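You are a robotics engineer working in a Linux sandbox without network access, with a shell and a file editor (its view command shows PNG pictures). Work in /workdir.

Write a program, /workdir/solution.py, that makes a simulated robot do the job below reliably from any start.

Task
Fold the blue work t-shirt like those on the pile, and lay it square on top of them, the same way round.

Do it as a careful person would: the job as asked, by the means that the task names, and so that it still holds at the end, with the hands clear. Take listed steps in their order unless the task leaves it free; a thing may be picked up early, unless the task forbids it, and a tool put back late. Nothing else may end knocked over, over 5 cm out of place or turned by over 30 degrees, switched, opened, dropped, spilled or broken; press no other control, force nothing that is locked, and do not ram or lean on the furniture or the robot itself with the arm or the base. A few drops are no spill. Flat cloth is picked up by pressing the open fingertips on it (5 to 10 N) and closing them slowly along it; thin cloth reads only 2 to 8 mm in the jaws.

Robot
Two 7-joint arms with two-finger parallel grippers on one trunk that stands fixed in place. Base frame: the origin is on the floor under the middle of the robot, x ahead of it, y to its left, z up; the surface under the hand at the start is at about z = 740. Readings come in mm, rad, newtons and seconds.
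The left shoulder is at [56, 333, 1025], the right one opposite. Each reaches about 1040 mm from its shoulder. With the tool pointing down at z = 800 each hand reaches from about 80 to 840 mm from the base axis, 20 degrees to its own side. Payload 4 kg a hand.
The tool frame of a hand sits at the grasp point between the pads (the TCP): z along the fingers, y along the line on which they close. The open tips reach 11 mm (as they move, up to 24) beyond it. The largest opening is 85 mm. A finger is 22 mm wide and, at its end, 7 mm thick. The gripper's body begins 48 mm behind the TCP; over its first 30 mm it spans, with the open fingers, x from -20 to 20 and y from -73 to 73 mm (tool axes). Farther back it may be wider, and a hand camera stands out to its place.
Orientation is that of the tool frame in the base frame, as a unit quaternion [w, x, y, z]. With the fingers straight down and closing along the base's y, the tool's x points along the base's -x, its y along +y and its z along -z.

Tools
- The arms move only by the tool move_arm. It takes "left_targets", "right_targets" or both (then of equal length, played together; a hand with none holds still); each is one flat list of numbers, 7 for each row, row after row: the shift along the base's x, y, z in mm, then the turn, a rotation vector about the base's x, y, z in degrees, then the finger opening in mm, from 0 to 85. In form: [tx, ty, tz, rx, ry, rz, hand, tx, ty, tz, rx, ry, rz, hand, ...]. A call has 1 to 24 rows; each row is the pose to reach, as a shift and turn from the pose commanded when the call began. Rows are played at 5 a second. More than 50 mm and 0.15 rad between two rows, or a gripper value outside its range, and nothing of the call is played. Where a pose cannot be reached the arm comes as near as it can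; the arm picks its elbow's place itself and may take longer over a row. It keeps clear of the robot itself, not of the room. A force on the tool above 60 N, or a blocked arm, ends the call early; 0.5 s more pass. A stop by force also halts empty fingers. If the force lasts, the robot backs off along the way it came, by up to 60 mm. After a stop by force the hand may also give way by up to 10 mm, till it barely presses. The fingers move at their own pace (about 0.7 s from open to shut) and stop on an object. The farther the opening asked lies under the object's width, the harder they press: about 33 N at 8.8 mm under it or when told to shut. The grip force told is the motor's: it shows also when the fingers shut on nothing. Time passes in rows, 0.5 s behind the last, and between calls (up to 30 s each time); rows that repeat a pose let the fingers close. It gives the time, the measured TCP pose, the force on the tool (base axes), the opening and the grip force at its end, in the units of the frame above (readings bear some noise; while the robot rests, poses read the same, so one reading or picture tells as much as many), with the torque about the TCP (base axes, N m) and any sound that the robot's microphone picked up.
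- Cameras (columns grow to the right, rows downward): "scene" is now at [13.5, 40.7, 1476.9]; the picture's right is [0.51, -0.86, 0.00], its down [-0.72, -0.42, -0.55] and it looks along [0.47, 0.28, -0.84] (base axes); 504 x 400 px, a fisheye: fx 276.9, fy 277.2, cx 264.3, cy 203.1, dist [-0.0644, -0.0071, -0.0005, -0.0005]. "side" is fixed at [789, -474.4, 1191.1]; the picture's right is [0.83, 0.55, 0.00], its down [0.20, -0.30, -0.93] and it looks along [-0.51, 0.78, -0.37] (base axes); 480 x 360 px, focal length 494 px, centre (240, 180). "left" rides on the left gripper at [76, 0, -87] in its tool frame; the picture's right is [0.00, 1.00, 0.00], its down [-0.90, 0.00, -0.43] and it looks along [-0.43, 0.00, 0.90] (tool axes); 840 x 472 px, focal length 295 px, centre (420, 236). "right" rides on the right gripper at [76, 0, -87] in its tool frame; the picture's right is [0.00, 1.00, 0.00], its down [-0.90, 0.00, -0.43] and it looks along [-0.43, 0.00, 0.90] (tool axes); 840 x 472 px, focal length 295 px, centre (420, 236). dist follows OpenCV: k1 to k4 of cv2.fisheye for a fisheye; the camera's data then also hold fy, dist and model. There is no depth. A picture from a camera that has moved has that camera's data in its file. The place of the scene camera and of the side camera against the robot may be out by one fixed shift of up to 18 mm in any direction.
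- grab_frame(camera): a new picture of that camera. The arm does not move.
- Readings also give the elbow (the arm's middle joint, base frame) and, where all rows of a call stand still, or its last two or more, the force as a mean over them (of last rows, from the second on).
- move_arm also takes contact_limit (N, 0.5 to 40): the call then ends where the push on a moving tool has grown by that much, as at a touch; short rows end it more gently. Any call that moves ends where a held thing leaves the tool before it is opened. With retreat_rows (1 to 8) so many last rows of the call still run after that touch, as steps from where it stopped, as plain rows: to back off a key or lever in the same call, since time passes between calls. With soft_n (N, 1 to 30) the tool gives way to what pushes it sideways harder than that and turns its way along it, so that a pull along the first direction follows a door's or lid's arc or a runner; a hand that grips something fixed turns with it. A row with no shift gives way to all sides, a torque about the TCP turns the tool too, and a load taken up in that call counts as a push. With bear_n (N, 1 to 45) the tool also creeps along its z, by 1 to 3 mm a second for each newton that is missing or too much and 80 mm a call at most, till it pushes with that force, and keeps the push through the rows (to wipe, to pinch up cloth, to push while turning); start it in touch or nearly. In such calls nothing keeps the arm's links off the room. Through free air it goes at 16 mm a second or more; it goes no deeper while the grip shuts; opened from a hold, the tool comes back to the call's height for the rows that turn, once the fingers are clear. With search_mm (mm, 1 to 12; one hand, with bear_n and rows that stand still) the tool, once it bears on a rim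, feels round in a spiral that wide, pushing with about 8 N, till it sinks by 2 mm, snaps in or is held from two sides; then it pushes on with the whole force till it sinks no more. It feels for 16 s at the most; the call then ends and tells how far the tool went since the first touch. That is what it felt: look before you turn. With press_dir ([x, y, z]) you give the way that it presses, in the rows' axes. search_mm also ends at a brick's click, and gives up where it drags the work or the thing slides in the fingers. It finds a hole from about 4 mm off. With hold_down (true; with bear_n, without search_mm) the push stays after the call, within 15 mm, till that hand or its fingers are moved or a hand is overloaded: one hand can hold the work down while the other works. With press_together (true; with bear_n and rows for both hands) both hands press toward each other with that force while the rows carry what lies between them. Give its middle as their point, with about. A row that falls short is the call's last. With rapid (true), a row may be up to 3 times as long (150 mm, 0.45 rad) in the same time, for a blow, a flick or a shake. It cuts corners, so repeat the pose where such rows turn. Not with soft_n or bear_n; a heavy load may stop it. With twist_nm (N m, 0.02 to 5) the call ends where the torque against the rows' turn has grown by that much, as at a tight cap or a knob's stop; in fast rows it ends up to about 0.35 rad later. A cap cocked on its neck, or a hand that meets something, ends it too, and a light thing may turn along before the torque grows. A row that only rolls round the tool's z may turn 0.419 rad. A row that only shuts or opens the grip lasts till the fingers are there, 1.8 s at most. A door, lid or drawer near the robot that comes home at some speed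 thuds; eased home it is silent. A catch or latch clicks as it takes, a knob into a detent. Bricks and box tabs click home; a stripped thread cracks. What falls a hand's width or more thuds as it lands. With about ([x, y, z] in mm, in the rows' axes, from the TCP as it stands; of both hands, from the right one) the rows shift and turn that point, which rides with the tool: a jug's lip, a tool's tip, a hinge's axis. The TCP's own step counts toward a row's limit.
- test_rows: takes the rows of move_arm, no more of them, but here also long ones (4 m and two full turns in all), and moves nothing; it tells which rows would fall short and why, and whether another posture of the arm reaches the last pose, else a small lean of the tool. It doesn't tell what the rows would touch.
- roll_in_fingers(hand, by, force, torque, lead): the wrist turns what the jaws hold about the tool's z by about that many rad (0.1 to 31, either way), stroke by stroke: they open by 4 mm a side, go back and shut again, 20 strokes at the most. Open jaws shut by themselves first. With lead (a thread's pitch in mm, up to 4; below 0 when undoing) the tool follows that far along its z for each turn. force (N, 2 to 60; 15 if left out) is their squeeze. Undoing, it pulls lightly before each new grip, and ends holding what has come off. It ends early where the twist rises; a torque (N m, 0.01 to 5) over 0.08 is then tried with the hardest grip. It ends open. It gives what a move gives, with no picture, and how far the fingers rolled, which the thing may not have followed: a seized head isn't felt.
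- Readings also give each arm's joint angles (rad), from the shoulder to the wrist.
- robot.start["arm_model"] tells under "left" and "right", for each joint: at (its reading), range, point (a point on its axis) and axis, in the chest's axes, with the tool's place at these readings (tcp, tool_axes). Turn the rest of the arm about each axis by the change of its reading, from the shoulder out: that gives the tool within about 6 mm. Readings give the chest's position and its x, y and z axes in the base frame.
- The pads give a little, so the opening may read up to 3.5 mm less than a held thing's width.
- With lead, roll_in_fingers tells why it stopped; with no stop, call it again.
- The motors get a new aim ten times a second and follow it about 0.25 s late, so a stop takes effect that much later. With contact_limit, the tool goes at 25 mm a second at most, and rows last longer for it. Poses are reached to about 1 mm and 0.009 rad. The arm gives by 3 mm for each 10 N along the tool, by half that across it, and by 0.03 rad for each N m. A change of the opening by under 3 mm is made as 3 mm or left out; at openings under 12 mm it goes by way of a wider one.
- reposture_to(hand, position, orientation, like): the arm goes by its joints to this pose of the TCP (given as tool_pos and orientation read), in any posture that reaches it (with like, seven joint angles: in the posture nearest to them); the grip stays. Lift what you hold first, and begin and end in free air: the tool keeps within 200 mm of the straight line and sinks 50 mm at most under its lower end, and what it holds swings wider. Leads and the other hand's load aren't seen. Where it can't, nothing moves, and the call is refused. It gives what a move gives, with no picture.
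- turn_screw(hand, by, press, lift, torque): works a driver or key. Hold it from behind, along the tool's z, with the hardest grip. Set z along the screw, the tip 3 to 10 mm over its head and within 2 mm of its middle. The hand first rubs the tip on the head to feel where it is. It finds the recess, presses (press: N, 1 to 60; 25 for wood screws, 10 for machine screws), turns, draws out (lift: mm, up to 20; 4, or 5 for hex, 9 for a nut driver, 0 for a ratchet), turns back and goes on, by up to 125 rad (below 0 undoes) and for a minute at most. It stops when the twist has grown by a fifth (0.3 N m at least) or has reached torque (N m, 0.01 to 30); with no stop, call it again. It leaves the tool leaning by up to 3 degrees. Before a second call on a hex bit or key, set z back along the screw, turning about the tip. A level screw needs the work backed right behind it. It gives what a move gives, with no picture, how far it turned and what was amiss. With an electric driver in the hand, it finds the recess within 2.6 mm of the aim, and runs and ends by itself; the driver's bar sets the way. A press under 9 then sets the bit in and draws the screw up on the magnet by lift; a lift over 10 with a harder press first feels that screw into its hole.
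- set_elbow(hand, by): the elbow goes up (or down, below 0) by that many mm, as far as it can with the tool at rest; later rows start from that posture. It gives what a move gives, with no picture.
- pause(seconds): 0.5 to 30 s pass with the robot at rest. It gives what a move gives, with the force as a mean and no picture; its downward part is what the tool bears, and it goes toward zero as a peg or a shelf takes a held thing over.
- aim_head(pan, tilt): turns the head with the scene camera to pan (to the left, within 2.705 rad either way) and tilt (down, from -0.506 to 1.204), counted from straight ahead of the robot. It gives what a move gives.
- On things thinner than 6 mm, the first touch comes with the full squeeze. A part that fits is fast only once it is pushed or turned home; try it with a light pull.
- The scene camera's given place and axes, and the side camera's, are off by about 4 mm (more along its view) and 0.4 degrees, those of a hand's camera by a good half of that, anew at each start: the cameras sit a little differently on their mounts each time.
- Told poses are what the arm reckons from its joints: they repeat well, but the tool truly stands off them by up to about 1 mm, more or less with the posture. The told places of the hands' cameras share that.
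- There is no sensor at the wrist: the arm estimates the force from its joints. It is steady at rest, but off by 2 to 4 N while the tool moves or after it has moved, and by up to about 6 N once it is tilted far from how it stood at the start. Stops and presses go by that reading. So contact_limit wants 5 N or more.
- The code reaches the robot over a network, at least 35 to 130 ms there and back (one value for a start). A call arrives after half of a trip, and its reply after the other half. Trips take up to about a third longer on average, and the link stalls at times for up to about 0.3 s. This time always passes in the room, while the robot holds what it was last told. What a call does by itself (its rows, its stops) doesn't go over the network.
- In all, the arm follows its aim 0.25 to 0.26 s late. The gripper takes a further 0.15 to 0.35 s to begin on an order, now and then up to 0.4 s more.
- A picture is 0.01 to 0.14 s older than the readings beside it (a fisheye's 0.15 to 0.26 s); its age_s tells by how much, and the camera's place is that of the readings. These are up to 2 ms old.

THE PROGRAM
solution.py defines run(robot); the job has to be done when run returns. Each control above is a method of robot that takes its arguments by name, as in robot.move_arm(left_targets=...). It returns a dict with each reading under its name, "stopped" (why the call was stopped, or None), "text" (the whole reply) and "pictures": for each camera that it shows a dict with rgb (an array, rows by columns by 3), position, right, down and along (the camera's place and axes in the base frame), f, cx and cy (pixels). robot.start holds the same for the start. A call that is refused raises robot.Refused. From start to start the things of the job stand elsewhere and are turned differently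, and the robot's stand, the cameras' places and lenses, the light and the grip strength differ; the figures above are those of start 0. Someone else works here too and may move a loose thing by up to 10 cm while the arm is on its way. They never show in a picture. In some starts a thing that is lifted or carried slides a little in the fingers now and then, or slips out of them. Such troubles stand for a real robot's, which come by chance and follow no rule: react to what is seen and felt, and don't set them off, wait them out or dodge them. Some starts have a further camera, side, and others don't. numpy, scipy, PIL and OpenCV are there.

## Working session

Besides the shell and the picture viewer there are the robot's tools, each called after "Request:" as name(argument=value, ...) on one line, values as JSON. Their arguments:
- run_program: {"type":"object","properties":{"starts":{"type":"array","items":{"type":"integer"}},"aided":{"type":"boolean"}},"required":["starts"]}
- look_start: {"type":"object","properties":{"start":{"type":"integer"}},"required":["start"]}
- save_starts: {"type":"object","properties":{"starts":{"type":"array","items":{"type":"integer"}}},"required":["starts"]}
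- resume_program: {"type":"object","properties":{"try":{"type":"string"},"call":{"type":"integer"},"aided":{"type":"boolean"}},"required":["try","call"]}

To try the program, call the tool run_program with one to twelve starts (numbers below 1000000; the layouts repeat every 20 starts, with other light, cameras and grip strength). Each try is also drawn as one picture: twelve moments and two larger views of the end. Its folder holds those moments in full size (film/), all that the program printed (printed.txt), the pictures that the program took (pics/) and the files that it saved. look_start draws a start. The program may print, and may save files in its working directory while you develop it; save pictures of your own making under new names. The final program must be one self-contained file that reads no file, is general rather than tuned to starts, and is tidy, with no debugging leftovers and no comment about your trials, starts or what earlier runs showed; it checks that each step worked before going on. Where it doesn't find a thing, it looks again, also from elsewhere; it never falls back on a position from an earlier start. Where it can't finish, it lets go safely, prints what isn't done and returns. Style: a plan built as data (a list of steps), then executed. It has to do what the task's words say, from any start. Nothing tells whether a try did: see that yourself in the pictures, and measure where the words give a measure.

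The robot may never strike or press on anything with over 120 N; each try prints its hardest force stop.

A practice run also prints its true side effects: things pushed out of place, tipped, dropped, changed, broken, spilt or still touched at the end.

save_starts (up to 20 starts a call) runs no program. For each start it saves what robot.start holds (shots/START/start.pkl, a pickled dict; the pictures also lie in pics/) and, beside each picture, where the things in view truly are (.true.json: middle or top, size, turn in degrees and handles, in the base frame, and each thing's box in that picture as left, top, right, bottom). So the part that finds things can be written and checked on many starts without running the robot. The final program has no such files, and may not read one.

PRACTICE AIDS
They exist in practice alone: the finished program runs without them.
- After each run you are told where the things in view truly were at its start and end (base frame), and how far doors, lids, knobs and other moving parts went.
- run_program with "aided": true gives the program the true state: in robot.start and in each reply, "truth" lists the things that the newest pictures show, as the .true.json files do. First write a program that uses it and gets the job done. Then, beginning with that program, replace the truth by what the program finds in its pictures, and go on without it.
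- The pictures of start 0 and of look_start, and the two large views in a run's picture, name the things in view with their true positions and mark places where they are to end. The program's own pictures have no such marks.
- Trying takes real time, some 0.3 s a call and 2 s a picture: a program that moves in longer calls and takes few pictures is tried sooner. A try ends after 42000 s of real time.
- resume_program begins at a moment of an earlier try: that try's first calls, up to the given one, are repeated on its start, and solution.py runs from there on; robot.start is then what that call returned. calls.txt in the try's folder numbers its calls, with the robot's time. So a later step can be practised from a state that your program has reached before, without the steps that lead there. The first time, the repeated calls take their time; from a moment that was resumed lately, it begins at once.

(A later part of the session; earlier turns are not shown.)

View /workdir/v/a.png

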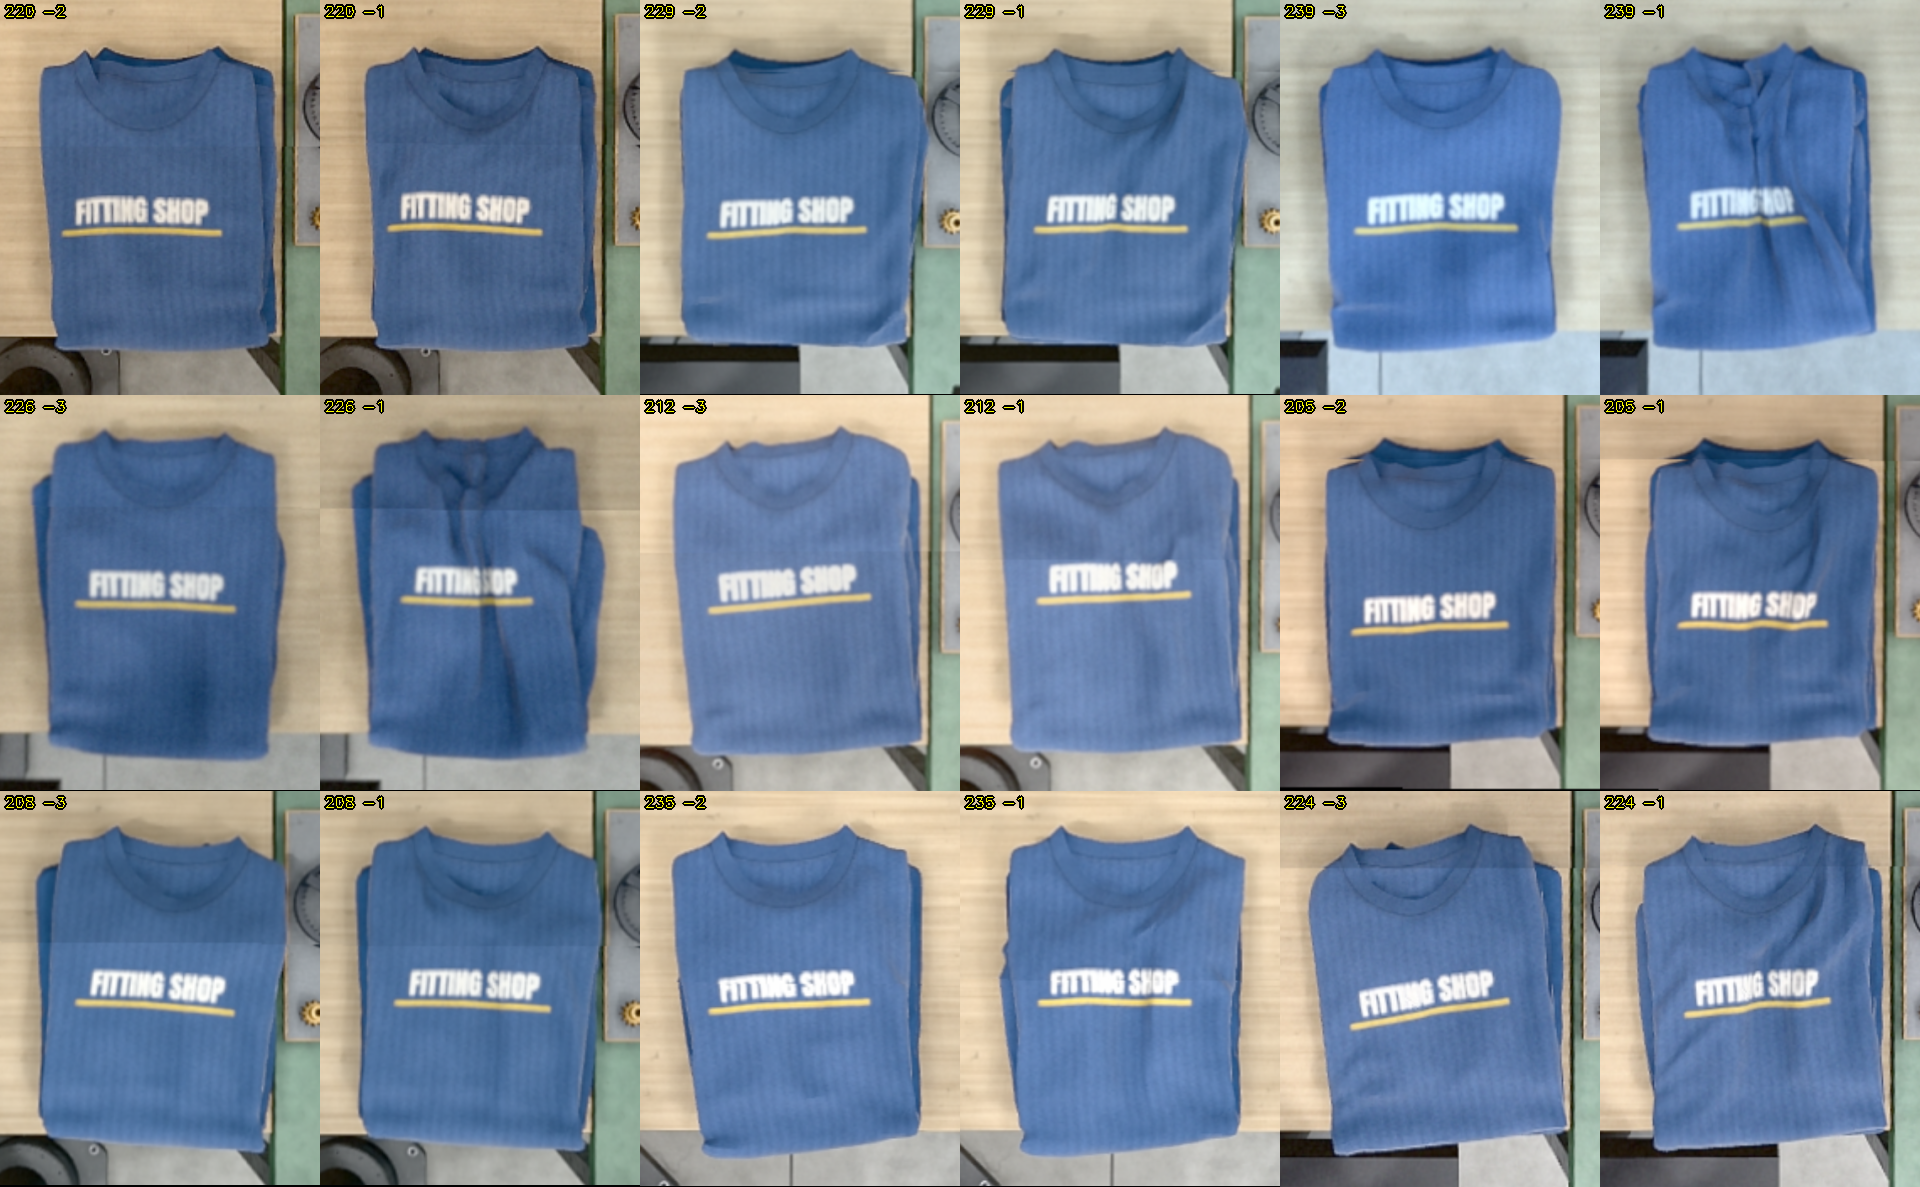

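View /workdir/v/b.png

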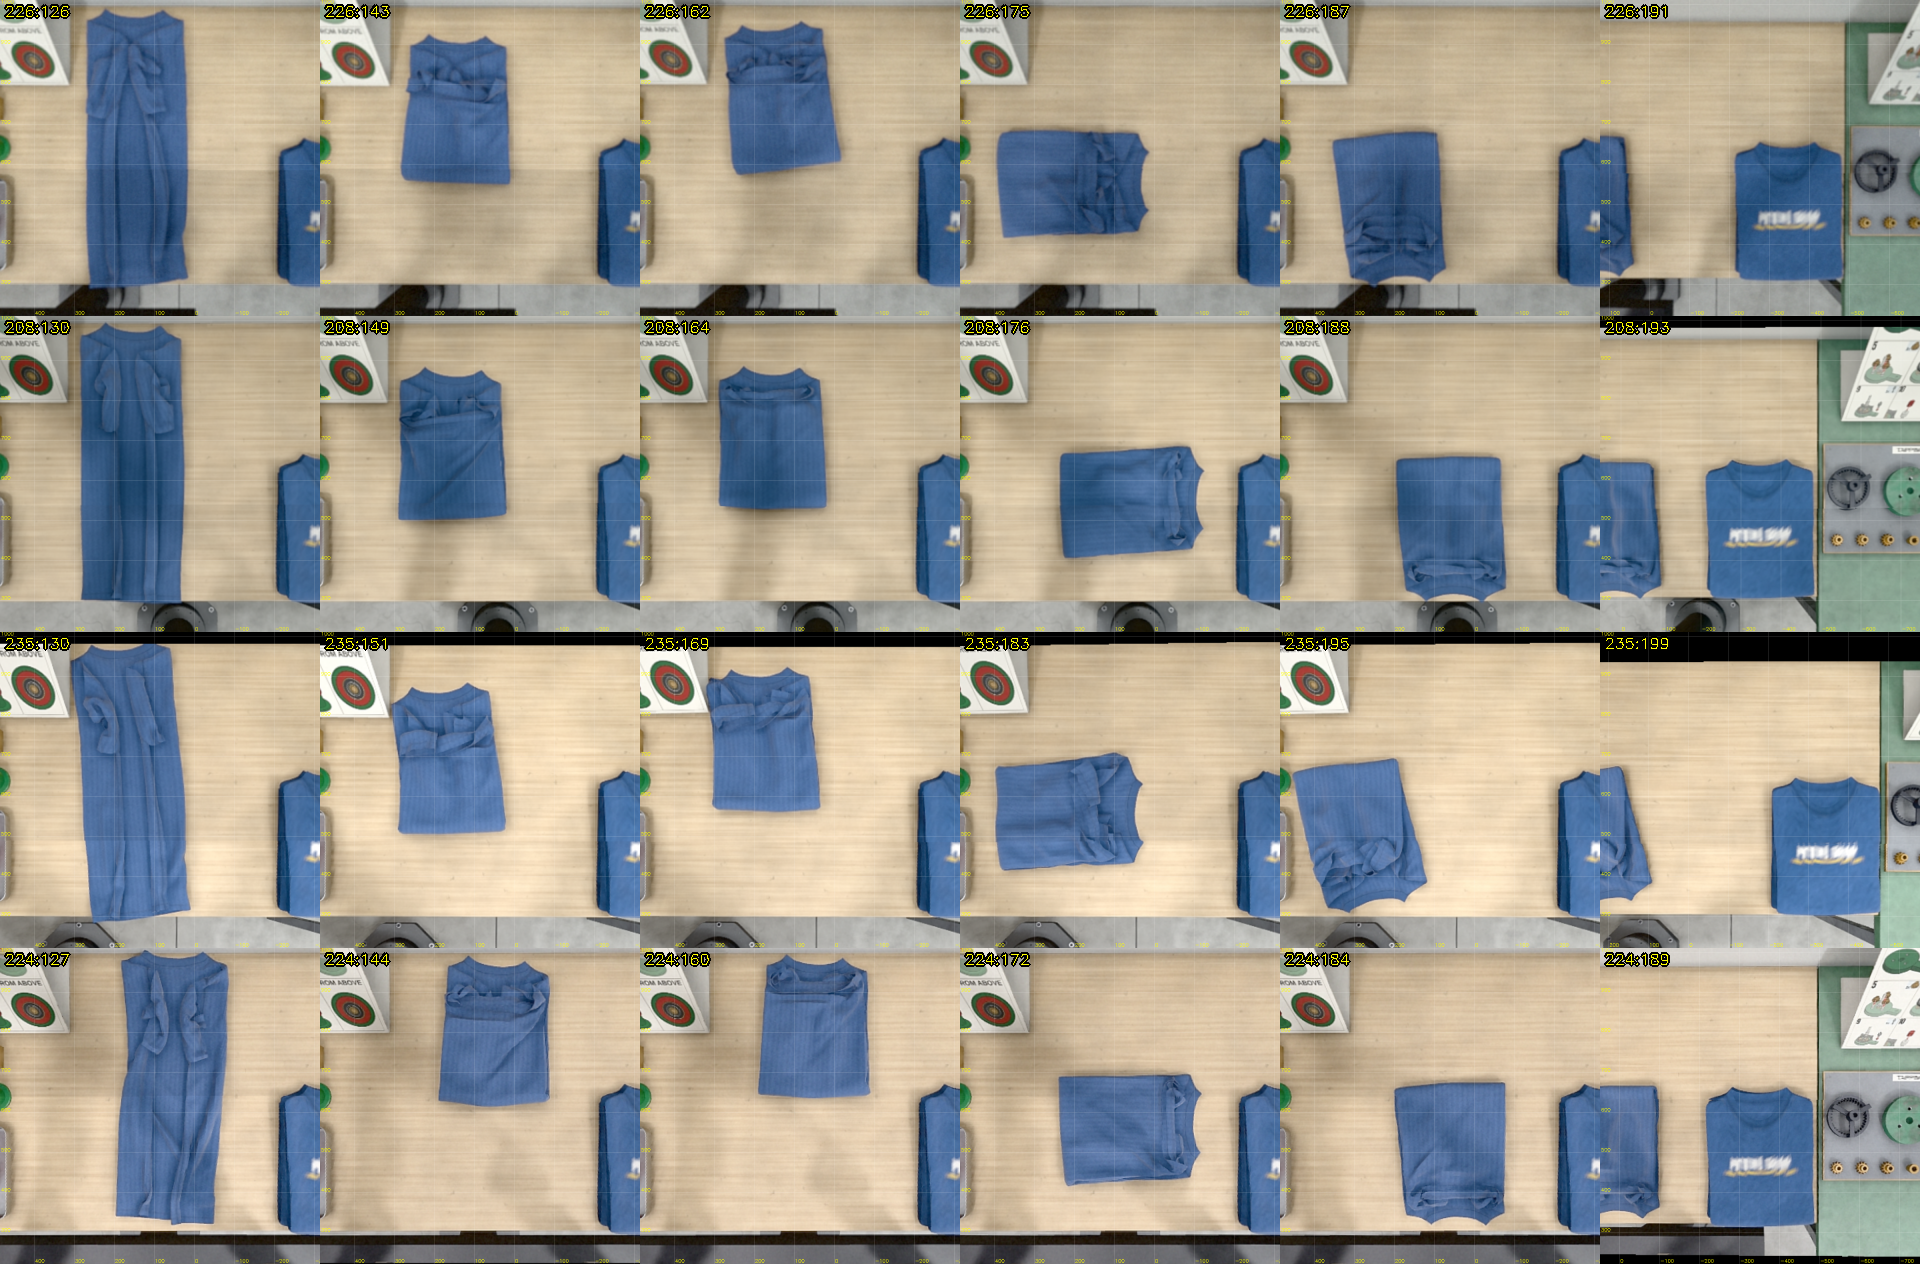

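```bash
cd /workdir; ls; wc -l src/*.py; cat src/a_base.py
```

```text
__pycache__
dev
exp
old
pics
runs
shots
solution.py
src
start0
v
  323 src/a_base.py
  145 src/b_vision.py
  681 src/c_steps.py
   47 src/dev_tail.py
   13 src/t_survey.py
    6 src/variants.py
 1215 total
"""Fold the crumpled t-shirt like those on the pile and lay it on top of them.

The shirt is opened by its sleeves, laid out face down by its hem, folded in at
the sides and in half, turned on the table, and carried by its fold to the pile,
where it comes down face up.

Places are those of the fingertips in the base frame, in mm. Angles are in degrees.
"""
from collections import Counter, namedtuple
from contextlib import suppress

import cv2
import numpy as np
from scipy import ndimage, stats
from scipy.spatial.transform import Rotation, Slerp

HANDS = ("left", "right")
SIDE = {"left": 1, "right": -1}

# The robot.
SHOULDER = {"left": np.array([60.0, 330, 1025]), "right": np.array([60.0, -330, 1025])}
UPPER_ARM, FOREARM, HAND = 421.0, 314.0, 332.0
TIP = 22.0                  # from the TCP to the ends of nearly shut fingers
NEAREST_X = 230.0           # a hand works no closer to the trunk than this
EASY_POSTURE = [0, 0.4, 0, 1.4, 0, 1.3, 0]
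RIGHT_ELBOW_OUT = [-1.0, 0.5, -1.0, 1.3, 0.3, 1.6, 0]
TOOL_DOWN = Rotation.from_quat([1, 0, 0, 0])
NOMINAL_TABLE = 740.0
DOWN = [0, 0, -1]


class Trouble(Exception):
    """A step did not work. If back_to names an earlier step, the work goes on from there."""

    def __init__(self, why, back_to=None):
        super().__init__(why)
        self.back_to = back_to


# ------------------------------------------------------------------ geometry

def unit(vector):
    return np.asarray(vector, float) / np.linalg.norm(vector)


def heading(vector):
    return np.degrees(np.arctan2(vector[1], vector[0]))


def toward(angle):
    return np.array([np.cos(np.radians(angle)), np.sin(np.radians(angle))])


def wrapped(angle):
    return (angle + 180) % 360 - 180


def lifted(place, z):
    return np.array([place[0], place[1], z], float)


class Frame:
    """A place and a heading on the table: u runs along the heading, v to its left."""

    def __init__(self, origin, angle):
        self.origin, self.angle = np.array(origin[:2], float), angle
        self.u, self.v = toward(angle), toward(angle + 90)

    def at(self, u, v=0.0):
        return self.origin + np.multiply.outer(u, self.u) + np.multiply.outer(v, self.v)

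    def local(self, points):
        return (np.asarray(points)[..., :2] - self.origin) @ np.c_[self.u, self.v]

    def moved(self, u, v=0.0, turn=0.0):
        return Frame(self.at(u, v), self.angle + turn)

    def part_way(self, other, share):
        return Frame(self.origin + share * (other.origin - self.origin), self.angle + share * (other.angle - self.angle))


def shortening(opening):
    """How far the ends of the fingers fall short of TIP at an opening."""
    return 55 - np.sqrt(57 ** 2 - (opening / 2 - 5) ** 2)


def bearing(hand, place):
    return heading(np.asarray(place)[:2] - SHOULDER[hand][:2])


def distance(hand, place):
    return np.linalg.norm(np.asarray(place)[:2] - SHOULDER[hand][:2])


def needed_lean(hand, tip):
    """The least lean of the tool, away from the shoulder, that lets the arm reach the tip."""
    lean = np.radians(np.arange(-40, 112, 0.25))
    out = distance(hand, tip) - HAND * np.sin(lean)
    up = tip[2] - SHOULDER[hand][2] + HAND * np.cos(lean)
    span = np.hypot(out, up)
    opening = np.arccos(np.clip((span ** 2 + FOREARM ** 2 - UPPER_ARM ** 2) / (2 * span * FOREARM), -1, 1))
    wrist_bend = np.arctan2(up, out) - opening - lean + np.pi / 2
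    cost = (0.05 * np.abs(np.degrees(lean)) + np.maximum(span - 700, 0) + np.maximum(300 - span, 0)
            + 300 * np.maximum(np.abs(wrist_bend) - 1.8, 0))
    return np.degrees(lean[np.argmin(cost)])


def leaning(direction, lean):
    """The turn that swings a hanging tool's tip toward a heading."""
    return Rotation.from_rotvec(np.radians(lean) * lifted(toward(direction - 90), 0))


def natural_pose(hand, tip, yaw):
    """Fingers down, the camera toward yaw, leaning only as far as the reach asks.

    Where a hand comes close in front of the other arm's shoulder, its wrist stays farther out.
    """
    ahead = np.clip((-SIDE[hand] * tip[1] - 50) / 150, 0, 1) * np.clip(330 - tip[0], 0, 130)
    under_wrist = tip + np.array([ahead, 0, 0])
    return (leaning(180, np.degrees(ahead / HAND)) * leaning(bearing(hand, under_wrist), needed_lean(hand, under_wrist))
            * pitched(yaw, 0))


def pitched(yaw, pitch, tilt=0.0):
    """Pitch swings the tip toward yaw; tilt swings it to the left of that, along the line of closing."""
    angles = np.stack(np.broadcast_arrays(yaw, -pitch, tilt), -1)
    return Rotation.from_euler("ZYX", angles, degrees=True) * TOOL_DOWN


def clearance(pose):
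    """How high the fingertips have to be for the gripper's body to stay off the table."""
    return np.abs(pose.as_matrix()[2]) @ [20, 73, -70] + 4


def wrist_of(tip, pose):
    return tip - pose.apply([0, 0, HAND])


def level_pose(hand, tip, yaw, freedom, tilt=0.0, pitch=0.0, beside=()):
    """A pose near yaw and pitch that reaches the tip with both fingertips level but for the tilt, and its yaw.

    The wrist keeps away from that of a hand that stands beside it.
    """
    yaws, pitches = (grid.ravel() for grid in np.meshgrid(yaw + np.arange(-freedom, freedom + 1, 3.0),
                                                          np.arange(-60, 61, 1.0)))
    poses = pitched(yaws, pitches, tilt)
    wrists = wrist_of(tip, poses)
    span = np.linalg.norm(wrists - SHOULDER[hand], axis=-1)
    cost = (np.abs(pitches - pitch) + np.maximum(np.abs(pitches) - 25, 0) + 0.4 * np.abs(yaws - yaw)
            + 10 * np.maximum(span - 712, 0) + 10 * np.maximum(258 - span, 0))
    for other in beside:
        cost += np.maximum(155 - np.linalg.norm(wrists - wrist_of(other.tip, other.pose), axis=-1), 0)
    best = np.argmin(cost)
    return poses[best], yaws[best]


# -------------------------------------------------------------------- motion

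# A waypoint; what is left out stays. Without a pose the tool takes its natural one.
Way = namedtuple("Way", "tip yaw opening pose", defaults=(None,) * 4)


class Arms:
    """Moves the fingertips through waypoints and keeps track of what they hold."""

    def __init__(self, robot):
        self.robot, self.reading = robot, robot.start
        self.at = {}
        self.holding = set()
        for hand in HANDS:
            tip, pose = self.measured(hand)
            self.at[hand] = Way(tip, heading(pose.apply([1, 0, 0])), min(85.0, self.width(hand)), pose)

    def _call(self, control, **arguments):
        try:
            return getattr(self.robot, control)(**arguments)
        except self.robot.Refused as refusal:
            raise Trouble("the robot refused %s (%s)" % (control, refusal)) from refusal

    def measured(self, hand):
        w, x, y, z = self.reading[hand + "_orientation"]
        pose = Rotation.from_quat([x, y, z, w])
        return np.array(self.reading[hand + "_tool_pos"], float) + pose.apply([0, 0, TIP]), pose

    def width(self, hand):
        return self.reading[hand + "_grip_width"]

    def squeeze(self, hand):
        return self.reading[hand + "_finger_force"]

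    def tip(self, hand):
        return self.at[hand].tip

    def shifted(self, hand, shift):
        return Way(self.tip(hand) + shift, pose=self.at[hand].pose)

    def raised(self, hand, by):
        return Way(self.tip(hand) + [0, 0, by])

    def _take_measured(self, hand):
        tip, pose = self.measured(hand)
        self.at[hand] = self.at[hand]._replace(tip=tip, pose=pose)

    @staticmethod
    def _leg(hand, start, way, shares):
        """Points on the way from one waypoint to the next: tips, yaws, openings and poses."""
        end = [old if new is None else new for old, new in zip(start[:3], way[:3])]
        tips, yaws, openings = (old + np.multiply.outer(shares, np.subtract(new, old)) for old, new in zip(start, end))
        natural = Rotation.concatenate([natural_pose(hand, tip, yaw) for tip, yaw in zip(tips, yaws)])
        first = (start.pose * natural[0].inv()).as_rotvec()
        last = np.zeros(3) if way.pose is None else (way.pose * natural[-1].inv()).as_rotvec()
        return Way(tips, yaws, openings, Rotation.from_rotvec(first + np.outer(shares, last - first)) * natural)

    def _rows(self, ways, step):
        """Cuts the hands' ways into rows of equal number, none longer than step."""
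        rows = {hand: [self.at[hand]] for hand in ways}
        shares = np.linspace(0, 1, 25)
        for i in range(max(map(len, ways.values()))):
            legs = {hand: self._leg(hand, rows[hand][-1], way[min(i, len(way) - 1)], shares) for hand, way in ways.items()}
            effort = np.full(len(shares) - 1, 1e-6)
            for tips, _, _, poses in legs.values():
                effort = np.max([effort, (poses[1:] * poses[:-1].inv()).magnitude() / 0.13,
                                 np.linalg.norm(np.diff(tips - poses.apply([0, 0, TIP]), axis=0), axis=1) / step], axis=0)
            done = np.r_[0, np.cumsum(effort)]
            count = max(1, int(np.ceil(done[-1] - 1e-3)))
            cuts = np.interp(np.arange(1, count + 1) / count * done[-1], done, shares)
            for hand, leg in legs.items():
                for share, pose in zip(cuts, Slerp(shares, leg.pose)(cuts)):
                    rows[hand].append(Way(*(part[0] + share * (part[-1] - part[0]) for part in leg[:3]), pose))
        return {hand: way[1:] for hand, way in rows.items()}

    def _targets(self, hand, ways):
        now = self.at[hand]
        origin = now.tip - now.pose.apply([0, 0, TIP])
        numbers = [np.r_[way.tip - way.pose.apply([0, 0, TIP]) - origin,
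                         (way.pose * now.pose.inv()).as_rotvec(degrees=True),
                         np.clip(way.opening, 0, 85)] for way in ways]
        return np.round(numbers, 3).ravel().tolist()

    def _play(self, rows, **options):
        self.reading = self._call("move_arm", **options,
                                  **{hand + "_targets": self._targets(hand, ways) for hand, ways in rows.items()})
        stopped = self.reading["stopped"]
        gaps = np.max([[np.linalg.norm(self.measured(hand)[0] - way.tip) for way in ways]
                       for hand, ways in rows.items()], axis=0)
        for hand, ways in rows.items():
            self.at[hand] = ways[np.argmin(gaps) if stopped else -1]
            if stopped or "bear_n" in options or gaps[-1] > 12:
                self._take_measured(hand)
        lost = {hand for hand in self.holding if self.width(hand) < 0.4}
        if lost:
            self.holding -= lost
            raise Trouble("the cloth slipped from the %s hand" % " and the ".join(sorted(lost)))
        if stopped and "left the tool" in stopped:      # only cloth that clung to the fingers has come off
            return self.move({hand: ways[np.argmin(gaps):] for hand, ways in rows.items()}, **options)
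        if "contact_limit" not in options and (stopped or gaps[-1] > 40):
            raise Trouble("an arm did not get through (%s)" % (stopped or "%.0f mm short" % gaps[-1]))
        return bool(stopped)

    def move(self, ways, step=45.0, rest=0, **options):
        """Plays the hands' waypoints together. Tells whether a touch ended the move."""
        rows = self._rows({hand: way if isinstance(way, list) else [way] for hand, way in ways.items()}, step)
        rows = {hand: way + way[-1:] * rest for hand, way in rows.items()}
        return any(self._play({hand: way[i:i + 24] for hand, way in rows.items()}, **options)
                   for i in range(0, max(map(len, rows.values())), 24))

    def set_fingers(self, hands, opening, **options):
        if opening > 0:
            self.holding -= set(hands)
        self._play({hand: [self.at[hand]._replace(opening=opening)] for hand in hands}, **options)

    def press(self, hands, force):
        """Lets fingertips that are close over a surface sink till they bear on it."""
        self._play({hand: [self.at[hand]] * 3 for hand in hands}, bear_n=force, press_dir=DOWN)

    def shut_slowly(self, hands, force):
        """Shuts the pressing fingers along the surface; the hand rises as they grow longer."""
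        rows = {}
        for hand in hands:
            now = self.at[hand]
            rows[hand] = [now._replace(opening=opening, tip=now.tip + [0, 0, shortening(now.opening) - shortening(opening)])
                          for opening in now.opening * np.array([0.8, 0.6, 0.4, 0.2, 0, 0])]
        self._play(rows, bear_n=force, press_dir=DOWN)
        if any(self.width(hand) > 11 for hand in hands):
            self._play({hand: [self.at[hand]] * 2 for hand in hands}, bear_n=force, press_dir=DOWN)

    def touch_down(self, hand, lowest):
        """Lowers the hand till it touches. Tells whether it did."""
        return self.move({hand: self.shifted(hand, [0, 0, lowest - self.tip(hand)[2]])}, step=10, contact_limit=5)

    def unwind(self, hand, way, posture=EASY_POSTURE):
        """Brings an empty hand to a waypoint by its joints, as near to a posture as it can."""
        pose = natural_pose(hand, way.tip, way.yaw) if way.pose is None else way.pose
        x, y, z, w = pose.as_quat().tolist()
        self.reading = self._call("reposture_to", hand=hand, position=(way.tip - pose.apply([0, 0, TIP])).tolist(),
                                  orientation=[w, x, y, z], like=posture)
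        self.at[hand] = self.at[hand]._replace(yaw=way.yaw)
        self._take_measured(hand)

    def straighten(self, hand):
        """Takes the twist out of an arm that stands in free air, so that its elbow keeps to its own side."""
        with suppress(Trouble):
            self.unwind(hand, self.at[hand], [-SIDE[hand] * np.radians(bearing(hand, self.tip(hand)))] + EASY_POSTURE[1:])

    def is_wound_up(self, hand):
        joints = self.reading[hand + "_joint angles"]
        return max(abs(joints[0]), abs(joints[2]), abs(joints[4])) > 2 or joints[1] < -0.6

    def picture(self, camera):
        return self._call("grab_frame", camera=camera)["pictures"][camera]


def parked(hand):
    return Way(lifted(SHOULDER[hand][:2] + 430 * toward(40 * SIDE[hand]), 1100), 0)


def looking(y, pitch):
    """The right hand high over the table, with its camera facing down."""
    pose = pitched(0, pitch)
    wrist = SHOULDER["right"] + [260, np.clip(y - SHOULDER["right"][1], -400, 400), 505]
    return Way(wrist + pose.apply([0, 0, HAND]), 0, 85, pose)
```

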